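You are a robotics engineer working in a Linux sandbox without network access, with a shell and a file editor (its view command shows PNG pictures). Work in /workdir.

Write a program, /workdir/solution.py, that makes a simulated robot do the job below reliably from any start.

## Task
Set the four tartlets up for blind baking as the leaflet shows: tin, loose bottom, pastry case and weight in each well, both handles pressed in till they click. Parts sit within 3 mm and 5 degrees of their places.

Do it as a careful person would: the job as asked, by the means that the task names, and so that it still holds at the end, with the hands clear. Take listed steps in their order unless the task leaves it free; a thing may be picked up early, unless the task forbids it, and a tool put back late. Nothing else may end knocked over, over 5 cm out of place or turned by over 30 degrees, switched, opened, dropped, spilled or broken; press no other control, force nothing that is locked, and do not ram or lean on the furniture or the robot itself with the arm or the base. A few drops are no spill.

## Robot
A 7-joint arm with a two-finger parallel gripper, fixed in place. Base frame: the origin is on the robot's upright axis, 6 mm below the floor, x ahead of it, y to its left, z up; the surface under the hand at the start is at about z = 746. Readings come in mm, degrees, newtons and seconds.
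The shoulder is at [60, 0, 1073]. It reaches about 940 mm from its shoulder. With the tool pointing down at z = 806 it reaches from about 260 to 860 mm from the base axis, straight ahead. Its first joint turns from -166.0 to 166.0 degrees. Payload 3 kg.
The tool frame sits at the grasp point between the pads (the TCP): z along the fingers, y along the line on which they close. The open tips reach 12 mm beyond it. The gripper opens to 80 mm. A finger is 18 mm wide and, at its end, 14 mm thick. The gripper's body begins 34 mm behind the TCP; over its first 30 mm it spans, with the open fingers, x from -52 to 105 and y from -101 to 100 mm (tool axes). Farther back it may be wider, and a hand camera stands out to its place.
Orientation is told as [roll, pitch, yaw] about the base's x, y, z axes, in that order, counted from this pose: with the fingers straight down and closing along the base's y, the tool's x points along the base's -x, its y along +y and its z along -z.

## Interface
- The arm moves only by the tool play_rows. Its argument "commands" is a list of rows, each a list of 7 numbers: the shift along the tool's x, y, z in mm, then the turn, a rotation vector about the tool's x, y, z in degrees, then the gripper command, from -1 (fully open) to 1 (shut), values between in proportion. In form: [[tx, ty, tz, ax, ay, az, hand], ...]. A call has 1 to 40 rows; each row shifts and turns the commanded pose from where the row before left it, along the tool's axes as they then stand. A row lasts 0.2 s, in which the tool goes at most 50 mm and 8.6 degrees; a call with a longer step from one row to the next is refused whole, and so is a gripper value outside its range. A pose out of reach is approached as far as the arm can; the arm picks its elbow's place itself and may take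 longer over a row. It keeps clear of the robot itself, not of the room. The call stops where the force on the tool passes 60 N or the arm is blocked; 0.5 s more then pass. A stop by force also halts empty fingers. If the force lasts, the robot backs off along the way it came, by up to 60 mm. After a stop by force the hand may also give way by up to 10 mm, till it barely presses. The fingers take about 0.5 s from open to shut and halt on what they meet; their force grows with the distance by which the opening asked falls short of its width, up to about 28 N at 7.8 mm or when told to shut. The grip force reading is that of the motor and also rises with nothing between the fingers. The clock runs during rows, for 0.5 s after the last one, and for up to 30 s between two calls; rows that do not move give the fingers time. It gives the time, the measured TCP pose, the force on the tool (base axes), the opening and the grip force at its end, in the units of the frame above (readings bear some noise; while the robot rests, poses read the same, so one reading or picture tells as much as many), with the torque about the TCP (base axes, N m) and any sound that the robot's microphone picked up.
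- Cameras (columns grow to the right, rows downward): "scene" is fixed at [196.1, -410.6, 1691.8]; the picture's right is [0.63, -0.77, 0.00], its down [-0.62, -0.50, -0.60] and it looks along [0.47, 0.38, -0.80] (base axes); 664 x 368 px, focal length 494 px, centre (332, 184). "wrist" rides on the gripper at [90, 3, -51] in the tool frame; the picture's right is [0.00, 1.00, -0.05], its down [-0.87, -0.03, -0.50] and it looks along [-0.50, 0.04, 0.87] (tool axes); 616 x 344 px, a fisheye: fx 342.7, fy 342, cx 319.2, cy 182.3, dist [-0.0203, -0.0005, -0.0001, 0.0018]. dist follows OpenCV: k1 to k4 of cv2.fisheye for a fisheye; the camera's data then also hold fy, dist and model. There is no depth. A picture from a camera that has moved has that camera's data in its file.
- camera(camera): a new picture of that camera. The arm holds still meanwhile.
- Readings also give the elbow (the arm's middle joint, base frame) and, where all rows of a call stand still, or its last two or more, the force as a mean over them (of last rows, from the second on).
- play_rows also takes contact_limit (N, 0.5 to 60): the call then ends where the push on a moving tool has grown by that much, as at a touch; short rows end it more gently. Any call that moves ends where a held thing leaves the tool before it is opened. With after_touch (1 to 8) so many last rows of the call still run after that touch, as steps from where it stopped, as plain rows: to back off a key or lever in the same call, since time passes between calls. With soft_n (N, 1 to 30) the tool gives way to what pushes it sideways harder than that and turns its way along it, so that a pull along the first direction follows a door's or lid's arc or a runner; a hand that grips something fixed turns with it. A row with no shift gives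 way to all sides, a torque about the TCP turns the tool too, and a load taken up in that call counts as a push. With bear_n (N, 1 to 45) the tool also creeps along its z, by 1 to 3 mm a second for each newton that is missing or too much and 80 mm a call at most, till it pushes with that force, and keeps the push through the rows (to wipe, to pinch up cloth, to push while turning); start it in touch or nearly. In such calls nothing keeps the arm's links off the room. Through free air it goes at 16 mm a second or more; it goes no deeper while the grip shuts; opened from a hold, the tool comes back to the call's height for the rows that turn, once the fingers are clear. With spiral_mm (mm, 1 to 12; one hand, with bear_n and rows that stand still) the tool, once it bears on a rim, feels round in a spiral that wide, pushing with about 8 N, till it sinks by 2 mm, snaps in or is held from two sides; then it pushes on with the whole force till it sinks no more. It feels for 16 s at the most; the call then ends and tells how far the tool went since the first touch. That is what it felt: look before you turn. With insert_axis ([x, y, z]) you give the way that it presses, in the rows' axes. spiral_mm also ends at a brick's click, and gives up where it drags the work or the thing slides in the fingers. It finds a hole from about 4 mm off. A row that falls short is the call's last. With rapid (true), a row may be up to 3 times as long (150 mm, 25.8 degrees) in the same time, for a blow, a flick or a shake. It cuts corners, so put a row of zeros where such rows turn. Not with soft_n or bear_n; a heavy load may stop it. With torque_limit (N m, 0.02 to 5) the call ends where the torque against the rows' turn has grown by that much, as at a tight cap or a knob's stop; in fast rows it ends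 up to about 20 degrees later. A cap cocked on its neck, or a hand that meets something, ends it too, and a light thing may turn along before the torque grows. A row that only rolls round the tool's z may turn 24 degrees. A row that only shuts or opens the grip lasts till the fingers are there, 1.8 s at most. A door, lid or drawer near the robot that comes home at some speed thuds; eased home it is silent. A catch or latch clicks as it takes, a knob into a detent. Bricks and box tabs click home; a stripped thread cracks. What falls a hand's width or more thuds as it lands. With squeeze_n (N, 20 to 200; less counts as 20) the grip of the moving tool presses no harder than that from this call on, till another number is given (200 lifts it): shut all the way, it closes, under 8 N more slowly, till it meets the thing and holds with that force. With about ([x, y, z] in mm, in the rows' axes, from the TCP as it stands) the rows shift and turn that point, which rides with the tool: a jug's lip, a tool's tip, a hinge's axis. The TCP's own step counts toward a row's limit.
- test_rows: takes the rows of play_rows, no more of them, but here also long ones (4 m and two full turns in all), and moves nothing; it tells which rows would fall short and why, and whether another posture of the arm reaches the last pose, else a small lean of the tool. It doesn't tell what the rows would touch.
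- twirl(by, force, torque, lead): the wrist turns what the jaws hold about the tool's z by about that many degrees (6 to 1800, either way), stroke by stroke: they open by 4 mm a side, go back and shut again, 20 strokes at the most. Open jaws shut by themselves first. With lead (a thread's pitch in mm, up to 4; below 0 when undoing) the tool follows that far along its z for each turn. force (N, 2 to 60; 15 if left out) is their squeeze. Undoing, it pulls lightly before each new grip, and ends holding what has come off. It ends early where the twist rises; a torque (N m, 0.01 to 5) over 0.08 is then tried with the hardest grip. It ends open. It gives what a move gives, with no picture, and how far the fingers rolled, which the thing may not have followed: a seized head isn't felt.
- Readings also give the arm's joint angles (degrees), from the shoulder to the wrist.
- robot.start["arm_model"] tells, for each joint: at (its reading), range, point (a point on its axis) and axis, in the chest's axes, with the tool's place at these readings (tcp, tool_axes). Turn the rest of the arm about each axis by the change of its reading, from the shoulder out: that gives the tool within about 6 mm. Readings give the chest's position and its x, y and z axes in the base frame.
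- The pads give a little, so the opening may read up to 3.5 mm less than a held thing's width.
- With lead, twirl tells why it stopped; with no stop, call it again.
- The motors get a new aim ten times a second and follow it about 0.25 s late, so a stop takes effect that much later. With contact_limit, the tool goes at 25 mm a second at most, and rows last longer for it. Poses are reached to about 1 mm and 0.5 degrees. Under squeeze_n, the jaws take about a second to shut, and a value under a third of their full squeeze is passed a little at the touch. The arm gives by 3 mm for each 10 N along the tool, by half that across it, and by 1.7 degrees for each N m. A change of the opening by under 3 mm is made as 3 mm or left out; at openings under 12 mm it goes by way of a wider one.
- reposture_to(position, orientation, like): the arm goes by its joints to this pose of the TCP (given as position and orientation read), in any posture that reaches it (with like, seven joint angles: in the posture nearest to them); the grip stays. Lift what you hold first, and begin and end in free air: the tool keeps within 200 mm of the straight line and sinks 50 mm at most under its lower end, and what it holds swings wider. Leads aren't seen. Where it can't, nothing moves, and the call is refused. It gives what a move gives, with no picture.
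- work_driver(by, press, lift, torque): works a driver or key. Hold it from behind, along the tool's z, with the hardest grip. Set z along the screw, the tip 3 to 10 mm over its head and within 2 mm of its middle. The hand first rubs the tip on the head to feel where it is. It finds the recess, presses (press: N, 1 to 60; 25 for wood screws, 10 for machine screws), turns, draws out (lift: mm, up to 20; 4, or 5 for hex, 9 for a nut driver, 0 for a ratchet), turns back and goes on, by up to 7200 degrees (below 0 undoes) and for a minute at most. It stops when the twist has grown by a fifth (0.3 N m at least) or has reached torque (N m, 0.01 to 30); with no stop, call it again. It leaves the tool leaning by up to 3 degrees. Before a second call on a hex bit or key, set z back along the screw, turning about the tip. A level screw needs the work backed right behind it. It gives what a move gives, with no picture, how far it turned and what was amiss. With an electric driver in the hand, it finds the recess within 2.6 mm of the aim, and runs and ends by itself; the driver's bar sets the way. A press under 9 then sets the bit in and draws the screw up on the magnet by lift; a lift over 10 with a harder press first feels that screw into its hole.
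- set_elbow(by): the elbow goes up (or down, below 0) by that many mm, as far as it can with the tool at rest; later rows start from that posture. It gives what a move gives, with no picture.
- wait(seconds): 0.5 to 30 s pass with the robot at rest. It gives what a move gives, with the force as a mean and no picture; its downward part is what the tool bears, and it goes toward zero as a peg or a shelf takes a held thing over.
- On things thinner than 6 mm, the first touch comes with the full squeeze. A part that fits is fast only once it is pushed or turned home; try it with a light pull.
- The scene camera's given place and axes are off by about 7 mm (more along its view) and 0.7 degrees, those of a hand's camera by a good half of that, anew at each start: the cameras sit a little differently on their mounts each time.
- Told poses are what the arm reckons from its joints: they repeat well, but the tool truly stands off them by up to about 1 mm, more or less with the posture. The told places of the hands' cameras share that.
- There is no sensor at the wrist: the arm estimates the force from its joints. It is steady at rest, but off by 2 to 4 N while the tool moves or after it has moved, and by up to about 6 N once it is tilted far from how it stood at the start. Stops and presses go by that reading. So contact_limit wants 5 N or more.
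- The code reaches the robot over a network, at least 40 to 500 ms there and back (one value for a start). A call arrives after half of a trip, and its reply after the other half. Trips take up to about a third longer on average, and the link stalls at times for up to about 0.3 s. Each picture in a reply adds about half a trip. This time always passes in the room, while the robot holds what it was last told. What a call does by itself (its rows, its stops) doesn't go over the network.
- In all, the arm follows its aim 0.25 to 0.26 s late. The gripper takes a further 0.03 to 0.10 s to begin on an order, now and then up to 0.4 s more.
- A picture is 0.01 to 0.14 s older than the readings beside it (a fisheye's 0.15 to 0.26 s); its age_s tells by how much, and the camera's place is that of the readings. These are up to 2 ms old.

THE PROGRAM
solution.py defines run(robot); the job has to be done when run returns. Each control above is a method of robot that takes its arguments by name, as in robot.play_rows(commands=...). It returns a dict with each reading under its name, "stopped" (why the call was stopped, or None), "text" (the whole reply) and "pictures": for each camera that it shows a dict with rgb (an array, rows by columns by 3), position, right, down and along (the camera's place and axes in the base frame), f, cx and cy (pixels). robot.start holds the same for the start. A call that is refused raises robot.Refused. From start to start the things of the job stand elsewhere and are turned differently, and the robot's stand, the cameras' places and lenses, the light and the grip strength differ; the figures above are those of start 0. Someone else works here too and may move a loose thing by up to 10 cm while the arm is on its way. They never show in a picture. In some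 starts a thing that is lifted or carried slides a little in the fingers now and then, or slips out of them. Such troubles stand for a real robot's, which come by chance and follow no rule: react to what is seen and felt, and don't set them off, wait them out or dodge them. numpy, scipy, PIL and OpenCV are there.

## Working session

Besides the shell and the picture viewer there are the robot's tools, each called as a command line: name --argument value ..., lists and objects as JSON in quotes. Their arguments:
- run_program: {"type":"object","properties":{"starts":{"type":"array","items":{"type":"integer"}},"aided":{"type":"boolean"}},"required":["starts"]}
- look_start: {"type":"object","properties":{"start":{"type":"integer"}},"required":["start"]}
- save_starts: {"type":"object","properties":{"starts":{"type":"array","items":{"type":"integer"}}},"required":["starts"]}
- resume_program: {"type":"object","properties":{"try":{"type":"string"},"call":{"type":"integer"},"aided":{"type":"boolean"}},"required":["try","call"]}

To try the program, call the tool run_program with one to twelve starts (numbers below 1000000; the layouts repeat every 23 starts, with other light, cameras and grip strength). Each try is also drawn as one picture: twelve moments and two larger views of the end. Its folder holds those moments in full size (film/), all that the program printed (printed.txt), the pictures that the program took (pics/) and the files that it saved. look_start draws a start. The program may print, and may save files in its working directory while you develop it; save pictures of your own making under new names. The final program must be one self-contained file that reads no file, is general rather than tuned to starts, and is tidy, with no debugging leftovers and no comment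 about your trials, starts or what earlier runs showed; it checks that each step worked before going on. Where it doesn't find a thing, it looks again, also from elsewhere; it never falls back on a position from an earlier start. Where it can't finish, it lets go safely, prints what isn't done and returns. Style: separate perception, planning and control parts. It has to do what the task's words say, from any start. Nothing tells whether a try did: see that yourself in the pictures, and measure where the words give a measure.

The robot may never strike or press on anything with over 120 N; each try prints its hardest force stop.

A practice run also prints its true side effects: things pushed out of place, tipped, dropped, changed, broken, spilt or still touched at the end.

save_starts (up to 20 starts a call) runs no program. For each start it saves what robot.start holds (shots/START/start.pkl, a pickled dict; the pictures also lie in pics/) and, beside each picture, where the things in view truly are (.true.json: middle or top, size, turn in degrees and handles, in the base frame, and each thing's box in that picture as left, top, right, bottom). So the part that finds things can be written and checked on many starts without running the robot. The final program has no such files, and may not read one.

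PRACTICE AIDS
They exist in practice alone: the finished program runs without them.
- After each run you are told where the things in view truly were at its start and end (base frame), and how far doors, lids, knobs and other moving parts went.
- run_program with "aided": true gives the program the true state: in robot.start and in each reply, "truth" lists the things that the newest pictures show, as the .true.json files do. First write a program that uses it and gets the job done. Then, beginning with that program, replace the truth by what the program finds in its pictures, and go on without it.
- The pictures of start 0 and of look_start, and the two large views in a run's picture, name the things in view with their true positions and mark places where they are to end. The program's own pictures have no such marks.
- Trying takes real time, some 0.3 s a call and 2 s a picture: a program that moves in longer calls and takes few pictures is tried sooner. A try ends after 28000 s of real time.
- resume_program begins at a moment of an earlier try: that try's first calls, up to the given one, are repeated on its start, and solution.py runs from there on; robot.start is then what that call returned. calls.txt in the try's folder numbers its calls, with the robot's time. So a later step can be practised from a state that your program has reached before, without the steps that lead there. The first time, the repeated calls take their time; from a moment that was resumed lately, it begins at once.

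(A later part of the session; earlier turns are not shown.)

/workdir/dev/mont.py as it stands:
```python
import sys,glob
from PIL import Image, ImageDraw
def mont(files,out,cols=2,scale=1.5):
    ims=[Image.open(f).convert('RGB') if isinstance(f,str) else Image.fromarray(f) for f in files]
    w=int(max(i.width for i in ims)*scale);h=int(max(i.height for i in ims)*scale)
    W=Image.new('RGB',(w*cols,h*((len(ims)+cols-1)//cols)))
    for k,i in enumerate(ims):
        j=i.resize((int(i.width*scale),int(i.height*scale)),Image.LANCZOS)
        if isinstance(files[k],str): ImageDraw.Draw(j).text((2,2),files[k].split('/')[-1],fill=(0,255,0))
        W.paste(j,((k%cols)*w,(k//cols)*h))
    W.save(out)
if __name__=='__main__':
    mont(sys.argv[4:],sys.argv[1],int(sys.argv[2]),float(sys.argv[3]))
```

```bash
cd /workdir && cat src/h_room.py src/c_models.py
```

```text
def box_distance(points, boxes):
    """The least distance between points and boxes; it is below 0 where a point is inside one."""
    beyond = np.abs(points[:, None] - boxes.mean(1)) - np.ptp(boxes, axis=1) / 2
    deepest = beyond.max(-1).min(initial=999)
    return deepest if deepest < 0 else np.sqrt(np.square(np.maximum(beyond, 0)).sum(-1).min(initial=1e6))


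def link_distance(points, links):
    least = 999
    for start, end, radius in links:
        share = np.clip((points - start) @ (end - start) / np.square(end - start).sum(), 0, 1)
        squares = np.square(points - start - np.outer(share, end - start)).sum(1)
        least = min(least, np.sqrt(squares.min(initial=1e6)) - radius)
    return least


def box_points(boxes, count):
    """Points along those edges of boxes that run in y."""
    return np.array([point for low, high in boxes for point in itertools.product(
        (low[0], high[0]), np.linspace(low[1], high[1], count), (low[2], high[2]))])


class Room:
    """All that the robot has to keep clear of. It rates poses and paths by the room that they leave."""

    HAND_POINTS = box_points(HAND_BOXES, 15)
    PEG = Solid(rings([(-PEDESTAL_HEIGHT, 10), (0, 10)])).cloud

    def __init__(self, arm_model, tray, clutter, pedestals, parts):
        self.arm_model, self.tray, self.clutter = arm_model, tray, clutter
        pegs = [*pedestals, *apply(tray.board, [(x, y, BOARD_TOP + PEDESTAL_HEIGHT) for x, y in STANDS])]
        self.low = np.vstack([apply(tray.pose, solid.cloud) for solid in tray.shape.solids[1:]]
                             + [self.PEG + top for top in pegs] + [part.cloud for part in parts])
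        leaflet = [(LEAFLET_FOOT + LEAFLET_LEAN * z, y, z) for z in np.linspace(TABLE_TOP, LEAFLET_TOP, 28)
                   for y in np.linspace(-LEAFLET_HALF, LEAFLET_HALF, 30)]
        sill = [(TABLE_HIGH[0], y, z) for y in range(-600, 601, 20) for z in (70, 100, 130)]
        self.high = apply(tray.board, leaflet + sill)
        self.hub = tray.board @ pose_of([-90, 0, 230], FINGERS_DOWN)

    def height_over_ground(self, points):
        return (points[:, 2] - self.tray.ground(points, 2)).min()

    def tip_room(self, tool, boxes):
        """How far boxes in the tool's frame are from the nearest thing, and from the ground."""
        near = apply(inverse(tool), self.low[np.square(self.low - tool[:3, 3]).sum(1) < 120 ** 2])
        near = near[((near > boxes.min((0, 1)) - 20) & (near < boxes.max((0, 1)) + 20)).all(1)]
        return box_distance(near, boxes), self.height_over_ground(apply(tool, box_points(boxes, 2)))

    def cost(self, tool, opening, load=(), ample=5):
        """How tight a pose is. Load holds boxes round what is carried; ample is the room wanted for the fingers."""
        links, cost = self.arm_model.posture(tool)
        if cost >= BLOCKED:
            return cost
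        tips, palm = np.array([*finger_boxes(opening), *load]), apply(tool, [0, 0, -50])
        low, high, clutter = (apply(inverse(tool), points[np.square(points - palm).sum(1) < reach ** 2])
                              for points, reach in ((self.low[::3], 145), (self.high, 165), (self.clutter, 200)))
        beside, under = self.tip_room(tool, tips)
        hand_room = min(box_distance(low[low[:, 2] < -18], HAND_BOXES), link_distance(self.low[::20], links[2:]),
                        self.height_over_ground(apply(tool, self.HAND_POINTS)))
        leaflet_room, clutter_room = (min(box_distance(near, np.vstack([tips, HAND_BOXES])), link_distance(points, links))
                                      for near, points in ((high, self.high), (clutter, self.clutter)))
        return (cost + 4 * shortage(beside, 0, ample) + shortage(under, 0.5, ample / 2) + 3 * shortage(hand_room, 2, 15)
                + 8 * shortage(leaflet_room, 0, 25) + 40 * max(0.0, 1 - clutter_room / 60) ** 3)

    def path(self, start, end, opening, load=()):
        """The poses along the best way between two poses, or None."""
        best, best_cost = None, np.inf
        middle = apply(inverse(self.tray.board), (start[:3, 3] + end[:3, 3]) / 2)
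        ways = itertools.product((0, 20, 45, 90, 160, 260, 360), (None, -70), (False, True))
        for cost, lift, lane, long_way in sorted(((lift / 25 + 2 * bool(lane) + 8 * long_way, lift, lane, long_way)
                                                  for lift, lane, long_way in ways), key=lambda way: way[0]):
            height = min(start[2, 3], end[2, 3]) + lift
            top_start, top_end = (shifted(pose, max(0, height - pose[2, 3]) * Z) for pose in (start, end))
            bow = (lane - middle[0] if lane else 0) * self.tray.board[:3, 0]
            poses = [*poses_between(start, top_start, 25, 8), *sweep(top_start, top_end, bow, long_way),
                     *poses_between(top_end, end, 25, 8)]
            poses = [pose for pose in poses if min(max(gap_between(pose, other)) for other in (start, end)) > 1] + [end]
            for pose in poses[:-1]:
                if cost >= best_cost:
                    break
                step = self.cost(pose, opening, load, 20)
                cost += step if step < BLOCKED else np.inf
            if cost < best_cost:
                best, best_cost = poses, cost
        return best

    def route(self, start, end, opening, load=()):
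        """A path, if need be by way of a roomy place over the tray; or None."""
        if direct := self.path(start, end, opening, load):
            return direct
        there, onward = self.path(start, self.hub, opening, load), self.path(self.hub, end, opening, load)
        return there and onward and [*there, *onward]


def lean_and_twist(pose):
    """A tool's axes as a lean from the vertical (a rotation vector) after a turn about the vertical."""
    lean = swing(-Z, pose[:3, 2])
    return lean, heading(-(turn(-lean) @ pose[:3, 0]))


def sweep(start, end, bow, long_way):
    """Poses along a bowed line after start up to end, between which the tool's lean and twist change evenly."""
    (lean, twist), (end_lean, end_twist) = lean_and_twist(start), lean_and_twist(end)
    spin = wrapped(end_twist - twist)
    spin -= long_way * np.copysign(360, spin)
    length = np.hypot(gap_between(start, end)[0], 2.5 * np.linalg.norm(bow))
    count = int(max(length / 30, np.linalg.norm([*(end_lean - lean), spin]) / 7.5)) + 1
    return [pose_of(start[:3, 3] + s * (end[:3, 3] - start[:3, 3]) + np.sin(np.pi * s) * bow,
                    turn(lean + s * (end_lean - lean)) @ turn((twist + s * spin) * Z) @ FINGERS_DOWN)
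            for s in np.arange(1, count + 1) / count]


# ======================================================================================================
# The things of the job and the hand
# ======================================================================================================
# The tray's frame has its origin in the middle of the tray's top, with x pointing to the leaflet.
# The board's frame is that of the tray where it stands at first.

BOARD_TOP, TABLE_TOP = -6.5, -18.5
BOARD_LOW, BOARD_HIGH = np.array([-193.0, -396.0]), np.array([122.0, 396.0])
TABLE_LOW, TABLE_HIGH = np.array([-455.0, -600.0]), np.array([270.0, 600.0])
PLATE_HALF = np.array([80.7, 113.4])
WELLS = [(39, 39), (39, -39), (-39, 39), (-39, -39)]
HANDLE_SIDES, LEG_SPACING = (100, -100), (35, -35)
SOCKET_HEIGHT, PEDESTAL_HEIGHT = 12.2, 12.0
STANDS = [(x, y) for x in (-98, -168) for y in (-350, 350)]
LEAFLET_FOOT, LEAFLET_LEAN, LEAFLET_HALF, LEAFLET_TOP = 133.0, 0.573, 212.0, 255.0
CORNERS = {"round": 1.0, "square": 0.56}


class Kind:
    """A sort of part. It looks the same after a turn by period (0: any); seat is its foot's height in the tray."""

    def __init__(self, family, form, shape, period, seat):
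        self.family, self.form, self.shape, self.period, self.seat = family, form, shape, period, seat
        self.name = f"{form} {family}".strip()

    def turns(self, step):
        """The turns about its axis that leave it looking the same."""
        return [turned([0, 0, angle]) for angle in range(0, 360, self.period or step)]


class Thing:
    """A part where it was seen. Support is the share of its edges that the pictures bear out."""

    def __init__(self, kind, pose, support=0.0):
        self.kind, self.pose, self.support = kind, pose, support

    @property
    def middle(self):
        return apply(self.pose, self.kind.shape.middle)

    @property
    def cloud(self):
        return apply(self.pose, self.kind.shape.cloud)

    def nearest_like(self, goal):
        """Of the poses that look the same as a goal, the one that takes the least turning."""
        relative = inverse(goal) @ self.pose
        twist = heading([relative[0, 0] + relative[1, 1], relative[1, 0] - relative[0, 1]])
        return goal @ turned((twist - (wrapped(twist, self.kind.period) if self.kind.period else 0)) * Z)

    def is_at(self, goal, distance, angle):
        return (np.linalg.norm(self.middle - apply(goal, self.kind.shape.middle)) < distance
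                and gap_between(self.pose, self.nearest_like(goal))[1] < angle)


class Slot(NamedTuple):
    """Where on the tray a part belongs."""
    kind: Kind
    place: tuple


def make_kinds():
    kinds = []
    for form, corner in CORNERS.items():
        period = 90 if form == "square" else 0
        tin = Solid(rings([(0, 23), (18.7, 29)], corner),
                    rings([(18.7, 26.6), (1.9, 21.2), (1.9, 15.6), (0, 15.6)], corner))
        bottom = Solid(rings([(0, 20.5), (1.5, 20.5)], corner))
        case = Solid(rings([(0, 20.7), (20.2, 26)], corner), rings([(20.2, 24), (2.7, 18)], corner))
        weight = [Solid(rings([(0, 17.1), (12.3, 20)], corner)), Solid(rings([(12.3, 5.7), (21, 5.7)])),
                  Solid(rings([(21, 5.7), (27, 8.4), (33.5, 8.4), (35.5, 7)]))]
        kinds += [Kind("tin", form, Shape(tin), period, 0.3), Kind("bottom", form, Shape(bottom), period, 2.3),
                  Kind("case", form, Shape(case), period, 3.8), Kind("weight", form, Shape(*weight), period, 6.5)]
    ends = [(40.2, 7.3, 7.8, 3.5), (42.2, 6.5, 7, 2.7), (43, 4.5, 5, 0.7)]
    bar = Solid([(-x, *ring) for x, *ring in ends[::-1]] + ends, frame=pose_of([0, 0, 48.4], turn([0, 90, 0])))
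    legs = [Solid(rings([(0, 2.2), (1.5, 3), (41.1, 3)]), frame=pose_of([x, 0, 0])) for x in LEG_SPACING]
    return kinds + [Kind("handle", "", Shape(bar, *legs), 180, 0.5)]


def make_well(form, place):
    return Solid(rings([(0, 30.8), (4.8, 28.2)], CORNERS[form]), rings([(4.8, 27.9), (0, 24.2)], CORNERS[form]),
                 pose_of([*place, 0]))


def make_tray(forms):
    sockets = [Solid(rings([(0, 7.6), (SOCKET_HEIGHT, 7.6)]), rings([(SOCKET_HEIGHT, 5.4), (10.6, 4.5)]),
                     pose_of([x, y, 0]), 1.5) for x in LEG_SPACING for y in HANDLE_SIDES]
    return Shape(block([*-PLATE_HALF, -1], [*PLATE_HALF, 0]), *sockets, *map(make_well, forms, WELLS))


def finger_boxes(opening):
    """The fingers as boxes (low corner, high corner) in the tool's frame. They thicken towards the hand."""
    inner = opening / 2
    steps = [(2, 12, 9, 15), (-8, 2, 9, 18), (-18, -8, 10, 22), (-34, -18, 11, 27)]
    return np.array([np.sort([(-half, side * inner, start), (half, side * (inner + thickness), end)], 0)
                     for start, end, half, thickness in steps for side in (-1, 1)])


KINDS = make_kinds()
HAND_BOXES = np.array([[(-21, -101, -55), (21, 101, -34)], [(-26, -101, -105), (26, 101, -55)],
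                       [(-32, -75, -112), (32, 75, -55)], [(-52, -19, -72), (-20, 19, -34)],
                       [(74, -20, -85), (118, 20, -37)], [(20, -16, -110), (100, 16, -64)]], float)
```

```bash
cd /workdir && P=runs/028_start208/pics && python3 dev/mont.py v/a.png 2 1.2 $P/456_wrist.png $P/466_wrist.png $P/470_wrist.png $P/473_wrist.png $P/642_wrist.png $P/645_wrist.png && sed -n 408,425p runs/028_start208/calls.txt; tail -3 runs/028_start208/calls.txt
```

```text
408 535.3 s camera
409 538.5 s play_rows
410 539.6 s wait
411 539.7 s camera
412 541.9 s play_rows
413 542.7 s play_rows
414 544.3 s play_rows
415 545.2 s play_rows
416 546.6 s play_rows
417 549.7 s play_rows
418 550.7 s play_rows
419 552.0 s play_rows
420 553.1 s wait
421 553.2 s camera
422 556.5 s play_rows
423 557.6 s wait
424 557.7 s camera
425 560.2 s play_rows
594 832.8 s wait
595 832.8 s camera
596 838.7 s play_rows
```

View /workdir/v/a.png

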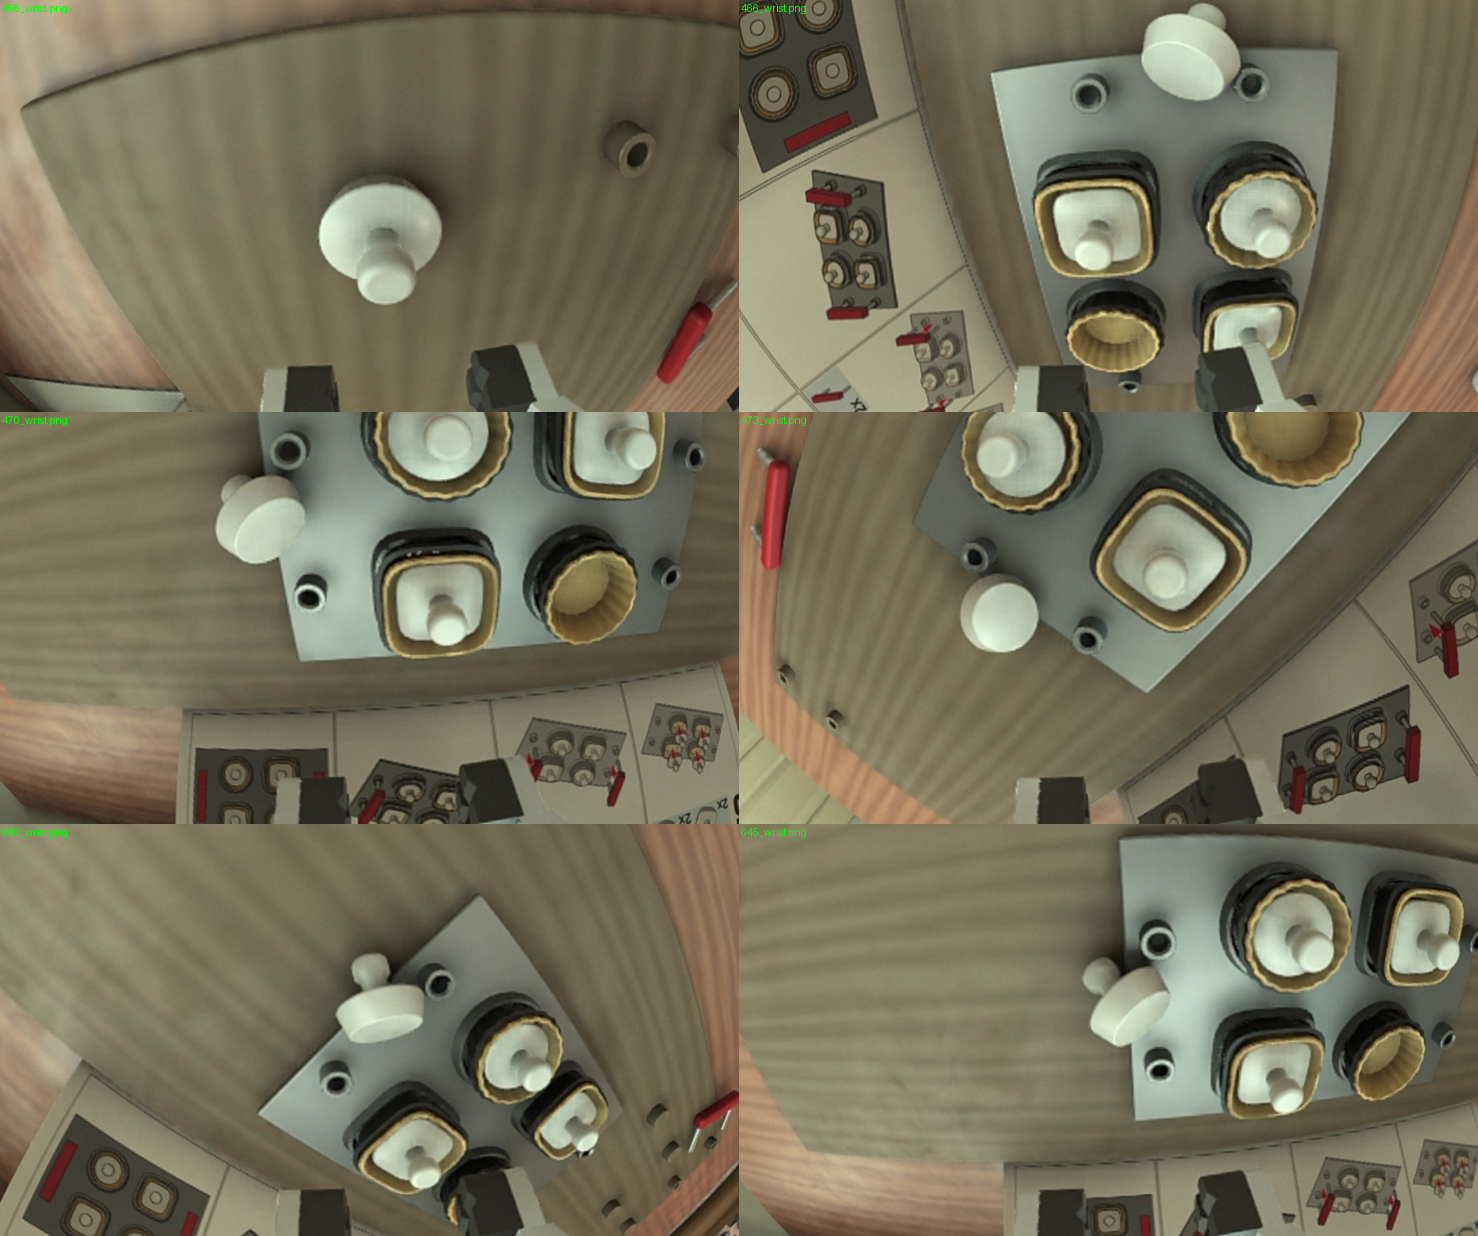

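```bash
cd /workdir && cat dev/mock.py | head -80; cat dev/resume.py; cat dev/lg.py; sed -n '/^class Tray/,$p' src/d_vision.py
```

```text
# mock.py FAULT_RATE starts...: runs the job logic against a kinematic fake with perfect perception
from ds import *
import os,traceback
KN={k.name:k for k in KINDS}; W=pickle.load(open('/workdir/dev/worlds.pkl','rb')); RATE=float(sys.argv[1]); VERB=os.environ.get('V')
class FV:
    def __init__(s,tool): s.tool=tool; s.eye=(tool@R.w['camera'])[:3,3]
    def shows(s,p,h=()): return np.ones(len(p),bool)
class Fake:
    class Refused(Exception): pass
    def __init__(s,w,seed):
        s.w=w; s.tray=Tray(*w['tray'],1); s.parts=[Thing(KN[n],p) for n,p in w['parts']]; s.pose=s.tray.pose@pose_of([-90,0,230],FINGERS_DOWN); s.width=80; s.held=None; s.t=0; s.rng=np.random.default_rng(seed); s.clicked=set(); s.calls=0
        s.peds=[p.pose[:3,3] for p in s.parts if p.kind.family=='bottom']; s.start={**w['start'],**s.reply(None,'')}
    def reply(s,stop,text):
        return dict({'joint angles':[0]*7},elbow=[0,0,0],position=s.pose[:3,3].copy(),orientation=Rotation.from_matrix(s.pose[:3,:3]@FINGERS_DOWN).as_euler('xyz',degrees=True),grip_width=s.width,grasp_force=10 if s.held else 0,wrist_force=[0,0,0],stopped=stop,text=text,t=s.t)
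    def land(s,p):
        for sl in s.tray.slots:
            if sl.kind is p.kind and level_distance(s.tray.seat(sl)[:3,3],p.middle)<5: p.pose=p.nearest_like(s.tray.seat(sl)); return
        up=p.pose[:3,1]*np.sign(p.pose[2,1]) if p.kind.family=='handle' else p.pose[:3,2]
        p.pose=s.tray.resting_pose(p.kind.shape,turn(swing(up,Z))@p.pose[:3,:3],p.middle,12*any(level_distance(q,p.middle)<9 for q in s.peds))
    def play_rows(s,commands,**o):
        assert 1<=len(commands)<=40; text=''; s.t+=.9; s.calls+=1
        for i,r in enumerate(commands):
            assert np.linalg.norm(r[:3])<=50 and np.linalg.norm(r[3:6])<=8.6 and np.isfinite(r).all(),r
            s.pose=s.pose@small_move(np.array(r)); s.t+=max(.2,np.linalg.norm(r[:3])/25*bool(o)); w=40*(1-r[6])
            tips=apply(s.pose,box_points(finger_boxes(s.width),2)); c=(tips[:,2]-s.tray.ground(tips)).min()
            if s.held: s.held[0].pose=s.pose@s.held[1]; cl=s.held[0].cloud; c=min(c,(cl[:,2]-s.tray.ground(cl)).min()+2.5)
            if c<0 and o: s.pose=shifted(s.pose,-c*Z); return s.reply('stopped in row 1: force','')
            if s.held and w>s.width: s.land(s.held[0]); s.held=None
            if not s.held:
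                for p in s.parts:
                    x,y,z=apply(inverse(s.pose),p.cloud).T; m=(abs(x)<9)&(abs(y)<s.width/2+.1)&(z<12)&(z>-30)
                    if m.any() and 2*abs(y[m]).max()>w and s.width>3: s.held=(p,inverse(s.pose)@p.pose); w=np.ptp(y[m])
                    if p.kind.family=='handle' and s.width<1 and p not in s.clicked and ((abs(x)<9)&(abs(y)<9)&(z<10.5)).any(): s.clicked.add(p); text='heard: snap'
                    if p.kind.family=='handle' and s.width<1 and o and ((abs(x)<9)&(abs(y)<9)&(z<12)).any(): return s.reply('stopped in row 1: force',text)
                s.width=w
            elif s.rng.random()<RATE:
                p=s.held[0]
                if s.rng.random()<.5: print('   !slip',p.kind.name,apply(inverse(s.tray.pose),p.middle).round()); s.land(p); s.held=None; s.width=w; return s.reply(f'stopped in row {i+1}: the held thing left the tool','')
                print('   !slide',p.kind.name); s.held=(p,small_move(s.rng.normal(size=6)*[2,0,1,0,10,0])@s.held[1]); p.pose=s.pose@s.held[1]
        return s.reply(None,text)
    def set_elbow(s,by): return s.reply(None,"")
    def camera(s,camera): s.t+=.6
    def wait(s,seconds): s.t+=.7; return s.reply(None,"")
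def near(t,d): 
    c=[p for p in R.parts if p.kind is t.kind and np.linalg.norm(p.middle-t.middle)<d]
    return Thing(t.kind,c[0].pose,1) if c else None
Arm.view=lambda s,r:FV(s.pose)
Finder.refit=lambda s,t,v,o:near(t,12)
Finder.in_hand=lambda s,t,v,q:near(t,15)
def _find(s,v,kinds,area,known=(),any_way=False):
    return [Thing(p.kind,p.pose,1) for p in R.parts if p.kind in kinds and all(level_distance(p.middle,k.middle)>25 for k in known) and (apply(inverse(R.tray.pose),p.middle)[:2]>area[0]).all() and (apply(inverse(R.tray.pose),p.middle)[:2]<area[1]).all()]
Finder.find=_find
Bench.track_tray=lambda s,v:True
def _survey(b):
    b.tray=Tray(*R.w['tray'],1); b.clutter=R.w['clutter']; b.finder=Finder.__new__(Finder); b.finder.tray=b.tray; b.add_found([1])
    if RATE:
        p=[p for p in R.parts if p.kind.family!='bottom'][R.rng.integers(14)]
        for _ in range(200):
            q=Thing(p.kind,shifted(p.pose,R.rng.uniform(-70,70,3)*[1,1,0]))
            if all(level_distance(q.middle,o.middle)>70 for o in R.parts if o is not p) and np.ptp(R.tray.ground(q.cloud))==0 and not R.tray.is_under(q.middle): p.pose=q.pose; R.land(p); print('   !moved',p.kind.name); break
Bench.survey=_survey
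def _init(s,robot): s.robot,s.reply,s.calibration,s.opening,s.clicks,s.told_camera=robot,robot.start,Calibration(),80,0,robot.w['camera']
Arm.__init__=_init
def d(p): l,t=lean_and_twist(inverse(R.tray.pose)@p); return '(lean %.0f tw %.0f)'%(np.linalg.norm(l),t)
_plan=Job.plan
def plan(s,p,sl):
    t=time.time()
    try: r=_plan(s,p,sl)
    except Setback: print('  NOPLAN',p.kind.name,apply(inverse(R.tray.pose),p.middle).round(),'%.1fs'%(time.time()-t)); raise
    if VERB or r[0].cost>14 or (not r[1] and p.kind.family!='handle') or time.time()-t>6: print('  ',p.kind.name,apply(inverse(R.tray.pose),p.middle).round(),'direct' if r[1] else 'PARK','%.1f'%r[0].cost,d(r[0].pick),'spare %.0f'%(r[0].opening-r[0].grip.width),'%.1fs'%(time.time()-t))
    return r
Job.plan=plan
_route=Room.route
def route(s,a,b,o,l=()):
    r=_route(s,a,b,o,l)
    if r is None:
        print('  NOWAY',apply(inverse(R.tray.pose),a[:3,3]).round(),d(a),apply(inverse(R.tray.pose),b[:3,3]).round(),d(b),'load' if l else '')
        if VERB: print([(int(s.arm_model.posture(p)[1]),int(s.cost(p,o,l))) for p in [a]+sweep(a,b,0*X,False)])
    return r
Room.route=route
# resume.py RUN PIC [STATE_PIC]: writes dev/_state.py (state as of the last plan at or before picture PIC+1) and prints the call number of picture PIC
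from lg import *
import base64,zlib
run,pic=sys.argv[1],int(sys.argv[2]); L=Log(run); st=L.at(pic+1)
calls=[int(l.split()[0]) for l in open(glob.glob(f'/workdir/runs/{run}')[0]+'/calls.txt') if 'camera' in l]
grey=st.get('grey'); grey=Finder(L.tray,[L.v(i) for i in range(17,23)]).grey if grey is None else grey
blob=base64.b64encode(zlib.compress(pickle.dumps((st,{k:v for k,v in L.start.items() if k!='truth'},grey)))).decode()
open('_state.py','w').write(f'''
import base64,zlib
_ST,_START,_GREY=pickle.loads(zlib.decompress(base64.b64decode("{blob}")))
class _Proxy:
    def __init__(s,r):
        s.r=r; s.start={{**_START,**r.wait(seconds=0.5)}}; s.start['pictures']=r.camera(camera='wrist')['pictures']
    def __getattr__(s,k): return getattr(s.r,k)
def _restore(b):
    b.arm.calibration.mount=_ST['mount']; b.arm.calibration.zoom=_ST.get('zoom',0); b.tray=Tray(*_ST['tray'],1); b.clutter=_ST['clutter']; b.pedestals=_ST['ped']
    b.finder=Finder.__new__(Finder); b.finder.tray=b.tray; b.finder.grey=_GREY
    b.parts=[Thing([k for k in KINDS if k.name==n][0],p,q) for n,p,q in _ST['parts']]
    b.tray.board=_ST.get('board',b.tray.pose)
    if 'experiment' in globals(): experiment(_S['job'])
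Bench.survey=_restore
_run2=run
def run(robot): _run2(_Proxy(robot))
''')
print('call',calls[pic-1-(len(calls)>=L.n)*0],'state',st['tag'],st['npic'])
from ds import *
KN={k.name:k for k in KINDS}
class Log:
    def __init__(s,run):
        d=glob.glob(f'/workdir/runs/{run}')[0]; s.L=pickle.load(open(d+'/log.pkl','rb')); s.c={}; s.cal=Calibration(); q=s.L['states'][-1]; s.cal.mount=q['mount'].copy(); s.cal.zoom=q.get('zoom',0)
        s.states=s.L['states']; s.start=s.L['start']; s.n=len(s.L['pics'])
        if s.states: s.tray=Tray(*s.states[0]['tray'],1)
    def v(s,i):
        if i not in s.c:
            p,tool,op,truth=s.L['pics'][i]; p=dict(p); p['rgb']=cv2.imdecode(p['rgb'],1); v=View(p,tool,op,s.cal); v.rgb=p['rgb']; v.truth=truth; v.n=i; s.c[i]=v
        return s.c[i]
    def parts(s,st): return [Thing(KN[n],p,q) for n,p,q in st['parts']]
    def at(s,i): return [st for st in s.states if st['npic']<=i][-1]
def save(name,ims,cols):
    ims=list(ims)
    while len(ims)%cols: ims.append(np.zeros_like(ims[0]))
    cv2.imwrite('/workdir/v/'+name+'.png',np.vstack([np.hstack(ims[i:i+cols]) for i in range(0,len(ims),cols)])[...,::-1])
def finder(L,st=None):
    F=Finder(L.tray,[L.v(i) for i in range(17,23)])
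    if st: L.tray.pose=st['tray'][0]
    if L.states[0].get('grey') is not None: F.grey=L.states[0]['grey']
    return F
def th(L,t):
    if t is None: return 'None'
    p=inverse(L.tray.board)@t.pose; return f"<{t.kind.name} {apply(p,t.kind.shape.middle).round(1)} tilt {angle_between(p[:3,2],Z):.1f} yaw {heading(p[:3,0]):.1f} s{t.support:.2f}>"
class _A: pass
def bench_of(L,st,mount=None):
    a=_A(); a.pose=st['pose']; a.camera=st['camera']; a.opening=a.width=80; a.calibration=L.cal; a.clicks=0
    b=Bench(a,ArmModel({k:(np.array(v) if k=='chest position' else v) for k,v in L.start.items()})); b.tray=L.tray; b.finder=finder(L,st); b.clutter=st['clutter']; b.pedestals=list(st['ped']); b.parts=L.parts(st)
    j=Job.__new__(Job); j.arm=a; j.bench=b; j.failed_picks=[]; j.parked=collections.Counter(); j.failures=collections.Counter()
    return j,b
def tl(b,p):
    p=inverse(b.tray.board)@p; l,t=lean_and_twist(p); return f"{p[:3,3].round(1)} lean {np.linalg.norm(l):.0f} tw {t:.0f}"
class Tray:
    """The tray with its slots, and the ground round it."""

    LEVEL, SLIDING = [10, 10, 10, 0.02, 0.02, 5], [3, 3, 0.02, 0.02, 0.02, 2]
    LEAST_SUPPORT = 0.3

    def __init__(self, pose, forms, support):
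        self.pose, self.board, self.forms, self.support, self.shape = pose, pose, forms, support, make_tray(forms)
        places = [*zip(forms, WELLS), *(("", (0, y)) for y in HANDLE_SIDES)]
        self.slots = [Slot(kind, place) for kind in KINDS for form, place in places if form == kind.form]

    @classmethod
    def find(cls, views, rough_height):
        plane = Plane(np.eye(4), (300, -560), (1000, 560), rough_height, 2.0)
        field, plain = plane.mean(views, clear_edges), make_tray(["round"] * len(WELLS))
        guesses = []
        for angle in range(-90, 90, 4):
            points, tangents, _ = plain.edges(turned([0, 0, angle]), 1e4 * Z)
            scores = plane.match(field, points, tangents, 3.0)
            best = np.unravel_index(scores.argmax(), scores.shape)
            guesses.append((scores[best], pose_of(plane.points[best], turn([0, 0, angle]))))
        pose = max(guesses, key=lambda guess: guess[0])[1]
        pose, _ = max((fit_pose(plain, shifted(pose, lift * Z), views, cls.LEVEL, (10, 6, 3)) for lift in (-12, 0, 12)),
                      key=lambda result: result[1])
        forms = [max(CORNERS, key=lambda form: fit_pose(Shape(make_well(form, place)), pose, views, [0.5] * 6, [2])[1])
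                 for place in WELLS]
        pose, support = fit_pose(make_tray(forms), pose, views, cls.LEVEL)
        return cls(pose, forms, support)

    def calibrate(self, views, felt_height=None):
        """Fits the camera's calibration together with the tray's pose; the views have to come from several sides."""
        spread = self.LEVEL + Calibration.SPREAD
        if felt_height:
            self.pose, spread[2] = shifted(self.pose, (felt_height - self.pose[2, 3]) * Z), 0.03
        self.pose, self.support = fit_pose(self.shape, self.pose, views, spread, (12, 8, 5, 3, 2, 1.5))
        self.board = self.pose

    def seat(self, slot):
        return self.pose @ pose_of([*slot.place, slot.kind.seat])

    def seats_near(self, kind, point, reach):
        seats = [self.seat(slot) for slot in self.slots if slot.kind is kind]
        return [seat for seat in seats if level_distance(seat[:3, 3], point) < reach]

    def is_under(self, points, margin=0):
        return (np.abs(apply(inverse(self.pose), points)[..., :2]) < PLATE_HALF + margin).all(-1)

    def ground(self, points, margin=0):
        """The height of the table, the board or the tray under points."""
        flat = apply(inverse(self.board), points)[..., :2]
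        on_board = ((flat > BOARD_LOW - margin) & (flat < BOARD_HIGH + margin)).all(-1)
        return self.board[2, 3] + np.where(self.is_under(points, margin), 0, np.where(on_board, BOARD_TOP, TABLE_TOP))

    def resting_pose(self, shape, axes, point, lift=0.0):
        """The pose of a shape that has its middle over a point and just touches the ground."""
        pose = pose_of(point - axes @ shape.middle, axes)
        cloud = apply(pose, shape.cloud)
        return shifted(pose, ((self.ground(cloud) - cloud[:, 2]).max() + lift) * Z)
```

```bash
cd /workdir && cat src/e_finder.py; sed -n '/^class View/,/^def /p' src/d_vision.py | head -50
```

```text
class Finder:
    """Finds parts by their edges, and tells their sorts apart by their looks and shapes."""

    # Bounds on redness and yellowness (against the tray's grey), brightness and the edges within a part's face.
    LOOKS = {"tin": [(-1, 0.3), (-1, 0.22), (0, 0.8), (0, 1)],
             "bottom": [(-1, 0.35), (-1, 0.22), (0.7, 9), (0, 0.15)],
             "case": [(-1, 0.5), (0.22, 9), (0.5, 9), (0, 1)],
             "weight": [(-1, 0.3), (-1, 0.18), (0.85, 9), (0.08, 1)],
             "handle": [(0.5, 9), (-9, 9), (0, 9), (0, 1)]}
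    USUAL_SUPPORT = {"tin": 0.52, "bottom": 0.8, "case": 0.52, "weight": 0.58, "handle": 0.58}
    LEAST_SUPPORT, FAIR_SUPPORT, GOOD_SUPPORT = 0.55, 0.62, 0.8

    def __init__(self, tray, views):
        self.tray = tray
        points = apply(tray.pose, [(x, y, 0) for x in range(-70, 71, 10) for y in range(-90, 91, 10)])
        grey = np.median(np.vstack([view.sample(view.colours, view.project(points[view.shows(points)]))
                                    for view in views]), 0)
        self.grey = grey / grey.mean()

    @staticmethod
    def best_views(views, point, count):
        """The views that show a point from nearest and steepest."""
        ring = point + 20 * np.array([X, Y, -X, -Y])
        views = [view for view in views if view.shows(ring).sum() >= 3]
        return sorted(views, key=lambda view: np.square(view.eye - point).sum() / (view.eye - point)[2])[:count]

    def looks(self, thing, views, hiding=()):
        body, found = thing.kind.shape.solids[0], []
        samples = [apply(thing.pose, np.vstack([body.middle + s * (body.cloud[::step] - body.middle) for s in shares]))
                   for shares, step in (([0.85], 2), ([0.2, 0.4, 0.6], 3))]
        for view in views:
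            wide, inner = (view.project(points[view.shows(points, hiding)]) for points in samples)
            if min(len(wide), len(inner)) > 10:
                red, green, blue = np.median(view.sample(view.colours, wide), 0) / self.grey + 1
                found.append([np.log(red / green), np.log(green / blue), (red + green + blue) / 3 / view.brightness,
                              clearness(np.linalg.norm(view.sample(view.edges, inner), axis=1)).mean()])
        return np.median(found, 0) if found else np.full(4, np.nan)

    def looks_right(self, thing, views, hiding=()):
        return all(low <= value <= high
                   for value, (low, high) in zip(self.looks(thing, views, hiding), self.LOOKS[thing.kind.family]))

    def spots(self, views, low, high, height):
        """Points at about a height where a ring of edges or a red bar lies, each with the bar's heading."""
        plane = Plane(self.tray.board, low, high, height, 2.0)
        open_ground = (plane.local[..., 0] < LEAFLET_FOOT) | (np.abs(plane.local[..., 1]) > LEAFLET_HALF + 10)
        field = plane.mean(views, clear_edges)
        outward = np.array([turn([0, 0, angle]) @ X for angle in range(0, 360, 4)])
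        scores = open_ground * np.max([plane.match(field, radius * outward, np.cross(Z, outward), 3.5)
                                       for radius in (20, 25)], 0)
        found = [(plane.points[place], None) for place in plane.peaks(scores, 0.15, 20)]
        redness = plane.mean(views, lambda colours: np.log((colours[..., 0] + 1) / (colours[..., 1] + 1)))[..., 0]
        blobs, count = ndimage.label(open_ground & (redness > 0.55 + np.log(self.grey[0] / self.grey[1])))
        for points in (plane.points[blobs == label] for label in range(1, count + 1)):
            if 300 < len(points) * plane.cell ** 2 < 4000:
                found.append((points.mean(0), heading(np.linalg.eigh(np.cov(points[:, :2].T))[1][:, 1])))
        return found

    def guesses(self, kind, point, bar_heading, any_way):
        """Ways in which a part may lie at a spot, as (pose, whether it is level, a bonus for being likely)."""
        tray = self.tray
        for seat in tray.seats_near(kind, point, 25):
            yield from ((seat, True, 0.06), (seat, False, 0))
        if kind.family == "handle":
            for roll, slide in itertools.product(range(0, 360, 45 if any_way else 90), (-4, 0, 4)):
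                axes = turn([0, 0, bar_heading]) @ turn([roll, 0, 0])
                offset = kind.shape.middle - kind.shape.solids[0].middle + slide * X
                for level, lift in [(False, 0)] + [(True, 0)] * (roll % 90 == 0) + [(False, 18)] * any_way:
                    yield tray.resting_pose(kind.shape, axes, point + axes @ offset, lift), level, 0.06 * level
            return
        place = apply(inverse(tray.board), point)[:2]
        inward = tray.board[:3, :2] @ (np.clip(place, BOARD_LOW + 25, BOARD_HIGH - 25) - place)
        ways = [(0 * X, 0, True, 0.06)] + [(25 * unit(np.cross(inward, Z)), 0, False, 0)] * bool(inward.any())
        ways += [(0 * X, PEDESTAL_HEIGHT, True, 0.06)] * (kind.family == "bottom")
        if any_way:
            ways += [(180 * X, 0, True, -0.06)] + [(0 * X, lift, False, 0) for lift in (0, 10, 20)]
            ways += [(tilt * turn([0, 0, angle]) @ X, lift, False, -tilt / 1000)
                     for tilt, lift in ((25, 0), (25, 12), (65, 0), (110, 0), (150, 0)) for angle in range(0, 360, 45)]
        for (tilt, lift, level, bonus), angle in itertools.product(ways, range(0, kind.period or 1, 30)):
            if kind.family != "bottom" or np.linalg.norm(tilt) < 90:
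                yield tray.resting_pose(kind.shape, turn(tilt) @ turn([0, 0, angle]), point, lift), level, bonus

    def identify(self, spot, views, kinds, any_way):
        """The part that explains a spot best, or None."""
        point, bar_heading = spot
        views = self.best_views(views, point, 4)
        tries = []
        for kind in (kind for kind in kinds if views and (kind.family == "handle") == (bar_heading is not None)):
            for pose, level, bonus in self.guesses(kind, point, bar_heading, any_way):
                spread = self.spread(pose, level)
                thing = self.fit(Thing(kind, pose), views[:3], spread, (8, 4))
                if thing.support > 0.25 and self.looks_right(thing, views):
                    tries.append((thing, spread, bonus))
        tries = [(self.fit(thing, views, spread, (4, 3, 2)), bonus)
                 for thing, spread, bonus in sorted(tries, key=lambda entry: -entry[0].support - entry[2])[:5]]
        tries = [(thing.support + bonus, thing) for thing, bonus in tries
                 if thing.support > self.LEAST_SUPPORT and self.looks_right(thing, views) and self.depth(thing) < 5]
        return max(tries, key=lambda entry: entry[0])[1] if tries else None

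    def find(self, views, kinds, area, known=(), any_way=False):
        """The parts of some kinds within a rectangle of the board's frame, apart from those that are known."""
        found, kept = [], []
        for spot in (spot for height in ((2, 20, 42) if any_way else (2,)) for spot in self.spots(views, *area, height)):
            certain = [*known, *(thing for thing in found if thing.support > self.GOOD_SUPPORT)]
            taken = [thing.middle for thing in certain if (thing.kind.family == "handle") == (spot[1] is not None)]
            if all(level_distance(spot[0], middle) > 25 for middle in taken):
                found += filter(None, [self.identify(spot, views, kinds, any_way)])
        for thing in sorted(found, key=lambda thing: -thing.support):
            if all(np.linalg.norm(thing.middle - other.middle) > 25 for other in kept):
                kept.append(thing)
        return kept

    def fit(self, thing, views, spread, reaches, **options):
        pose, support = fit_pose(thing.kind.shape, thing.pose, views, spread, reaches, **options)
        return Thing(thing.kind, pose, support / self.USUAL_SUPPORT[thing.kind.family])

    def levelled(self, thing):
        """The level pose in which a part most likely lies, and how much better another would have to fit."""
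        tray = self.tray
        for seat in tray.seats_near(thing.kind, thing.middle, 10):
            return thing.nearest_like(seat), 0.2
        up = max((*thing.pose[:3, :3].T, *-thing.pose[:3, :3].T), key=lambda axis: axis[2])
        axes = turn(swing(up, Z)) @ thing.pose[:3, :3]
        if np.ptp(tray.ground(thing.cloud)) == 0 and not tray.is_under(thing.middle) and self.depth(thing) > -5:
            return tray.resting_pose(thing.kind.shape, axes, thing.middle), 0.3
        return pose_of(thing.middle - axes @ thing.kind.shape.middle, axes), 0.1

    def refit(self, thing, views, others):
        """A part as new views show it near its last pose, or None. It is taken to be level unless it clearly isn't."""
        hiding = [other for other in others if level_distance(other.middle, thing.middle) < 90]
        pose, margin = self.levelled(thing)
        level = self.fit(Thing(thing.kind, pose), views, self.spread(pose, True), (4, 2, 1.5), hiding=hiding)
        free = [self.fit(thing, views, self.spread(pose, False), reaches, hiding=hiding)
                for reaches in ((4, 2, 1.5), (7, 4, 2, 1.5))]
        best = max(level, *free, key=lambda fit: fit.support + margin * (fit is level))
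        least = self.LEAST_SUPPORT if self.looks_right(best, views, hiding) else self.GOOD_SUPPORT
        return best if best.support > least else None

    def in_hand(self, thing, view, squeeze):
        """A held part as a view shows it, or None. It may have slid, and is squeezed to a share of its width."""
        held = inverse(view.tool) @ thing.pose
        strain = inverse(held) @ np.diag([squeeze ** -0.2, squeeze, 1, 1]) @ held

        def fit(slide, spread):
            start = Thing(thing.kind, view.tool @ small_move(slide) @ held @ strain)
            found = self.fit(start, [view], spread, (4, 2, 1), frame=view.tool)
            return Thing(thing.kind, found.pose @ inverse(strain), found.support)

        def likelihood(found):
            distance, angle = gap_between(view.tool, found.pose @ inverse(held))
            return found.support + 0.05 * (found is unturned) - 0.03 * distance - 0.006 * angle

        unturned = fit(np.zeros(6), [2, 0.5, 2, 3, 0.3, 4])
        slides = itertools.product((0, -5, 5), [0], (0, 5), [0], (0, -15, 15), [0])
        slides = np.unique([*slides, *np.diag([10, 0, -5, 0, 35, 20]), *np.diag([-10, 0, 10, 0, -35, -20])], axis=0)
        fits = [unturned, *(fit(slide, [3, 0.5, 3, 3, 10, 10]) for slide in slides)]
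        return max((found for found in fits if found.support > 0.5), key=likelihood, default=None)

    def depth(self, thing):
        """How deep a part would lie in the ground."""
        cloud = thing.cloud
        return np.percentile(self.tray.ground(cloud) - cloud[:, 2], 95)

    @staticmethod
    def spread(pose, level):
        """How free a fit is along and about a part's own axes; a level part keeps its height and its tilt."""
        upright = np.abs(pose[2, :3]) > 0.9
        return [*np.where(upright, 0.15, 6), *np.where(upright, 20, 0.05)] if level else [6, 6, 6, 20, 20, 20]
class View:
    """A picture of the wrist camera. All views share one calibration."""

    def __init__(self, picture, tool, opening, calibration):
        axes = np.array([picture["right"], picture["down"], picture["along"]], float).T
        self.told = pose_of(picture["position"], Rotation.from_matrix(axes).as_matrix())
        self.tool, self.opening, self.calibration = tool, opening, calibration
        self.focal = np.array([picture["f"], picture["fy"]])
        self.centre = np.array([picture["cx"], picture["cy"]])
        self.distortion = [*picture["dist"][::-1], 1.0]
        self.colours = cv2.GaussianBlur(np.float32(picture["rgb"]), (0, 0), 0.7)
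        self.edges, self.brightness = edge_field(self.colours), np.median(self.colours)
        self.free = self.clear_of_fingers()

    def clear_of_fingers(self):
        free = np.ones(self.colours.shape[:2], np.uint8)
        for box in finger_boxes(self.opening):
            corners = apply(self.tool, list(itertools.product(*box.T)))
            cv2.fillConvexPoly(free, cv2.convexHull(np.int32(self.project(corners))), 0)
        return cv2.erode(free, np.ones((9, 9), np.uint8), borderValue=0)

    @property
    def pose(self):
        return self.told @ self.calibration.mount

    @property
    def eye(self):
        return self.pose[:3, 3]

    def project(self, points):
        local = apply(inverse(self.pose), points)
        sideways = np.hypot(local[..., :1], local[..., 1:2]) + 1e-9
        angle = np.minimum(np.arctan2(sideways, local[..., 2:]), 1.35)
        radius = angle * np.polyval(self.distortion, angle ** 2) * (1 + self.calibration.zoom / 100)
        return local[..., :2] * (radius / sideways) * self.focal + self.centre

    @staticmethod
    def sample(image, pixels, method=cv2.INTER_LINEAR):
        grid = np.float32(pixels).reshape(-1, pixels.shape[-2], 2) if pixels.size else np.zeros((1, 1, 2), np.float32)
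        values = cv2.remap(image, grid, None, method).reshape(-1, *image.shape[2:])
        return values[:pixels.size // 2].reshape(pixels.shape[:-1] + image.shape[2:])

    def shows(self, points, hiding=()):
        """Which points are in the picture, and behind neither the fingers nor the hiding things."""
        seen = self.sample(self.free, self.project(points), cv2.INTER_NEAREST) > 0
        for thing in hiding:
            seen &= ~thing.kind.shape.hides(thing.pose, points, self.eye)
        return seen

    def edge_steps(self, pixels, normals, reach):
```

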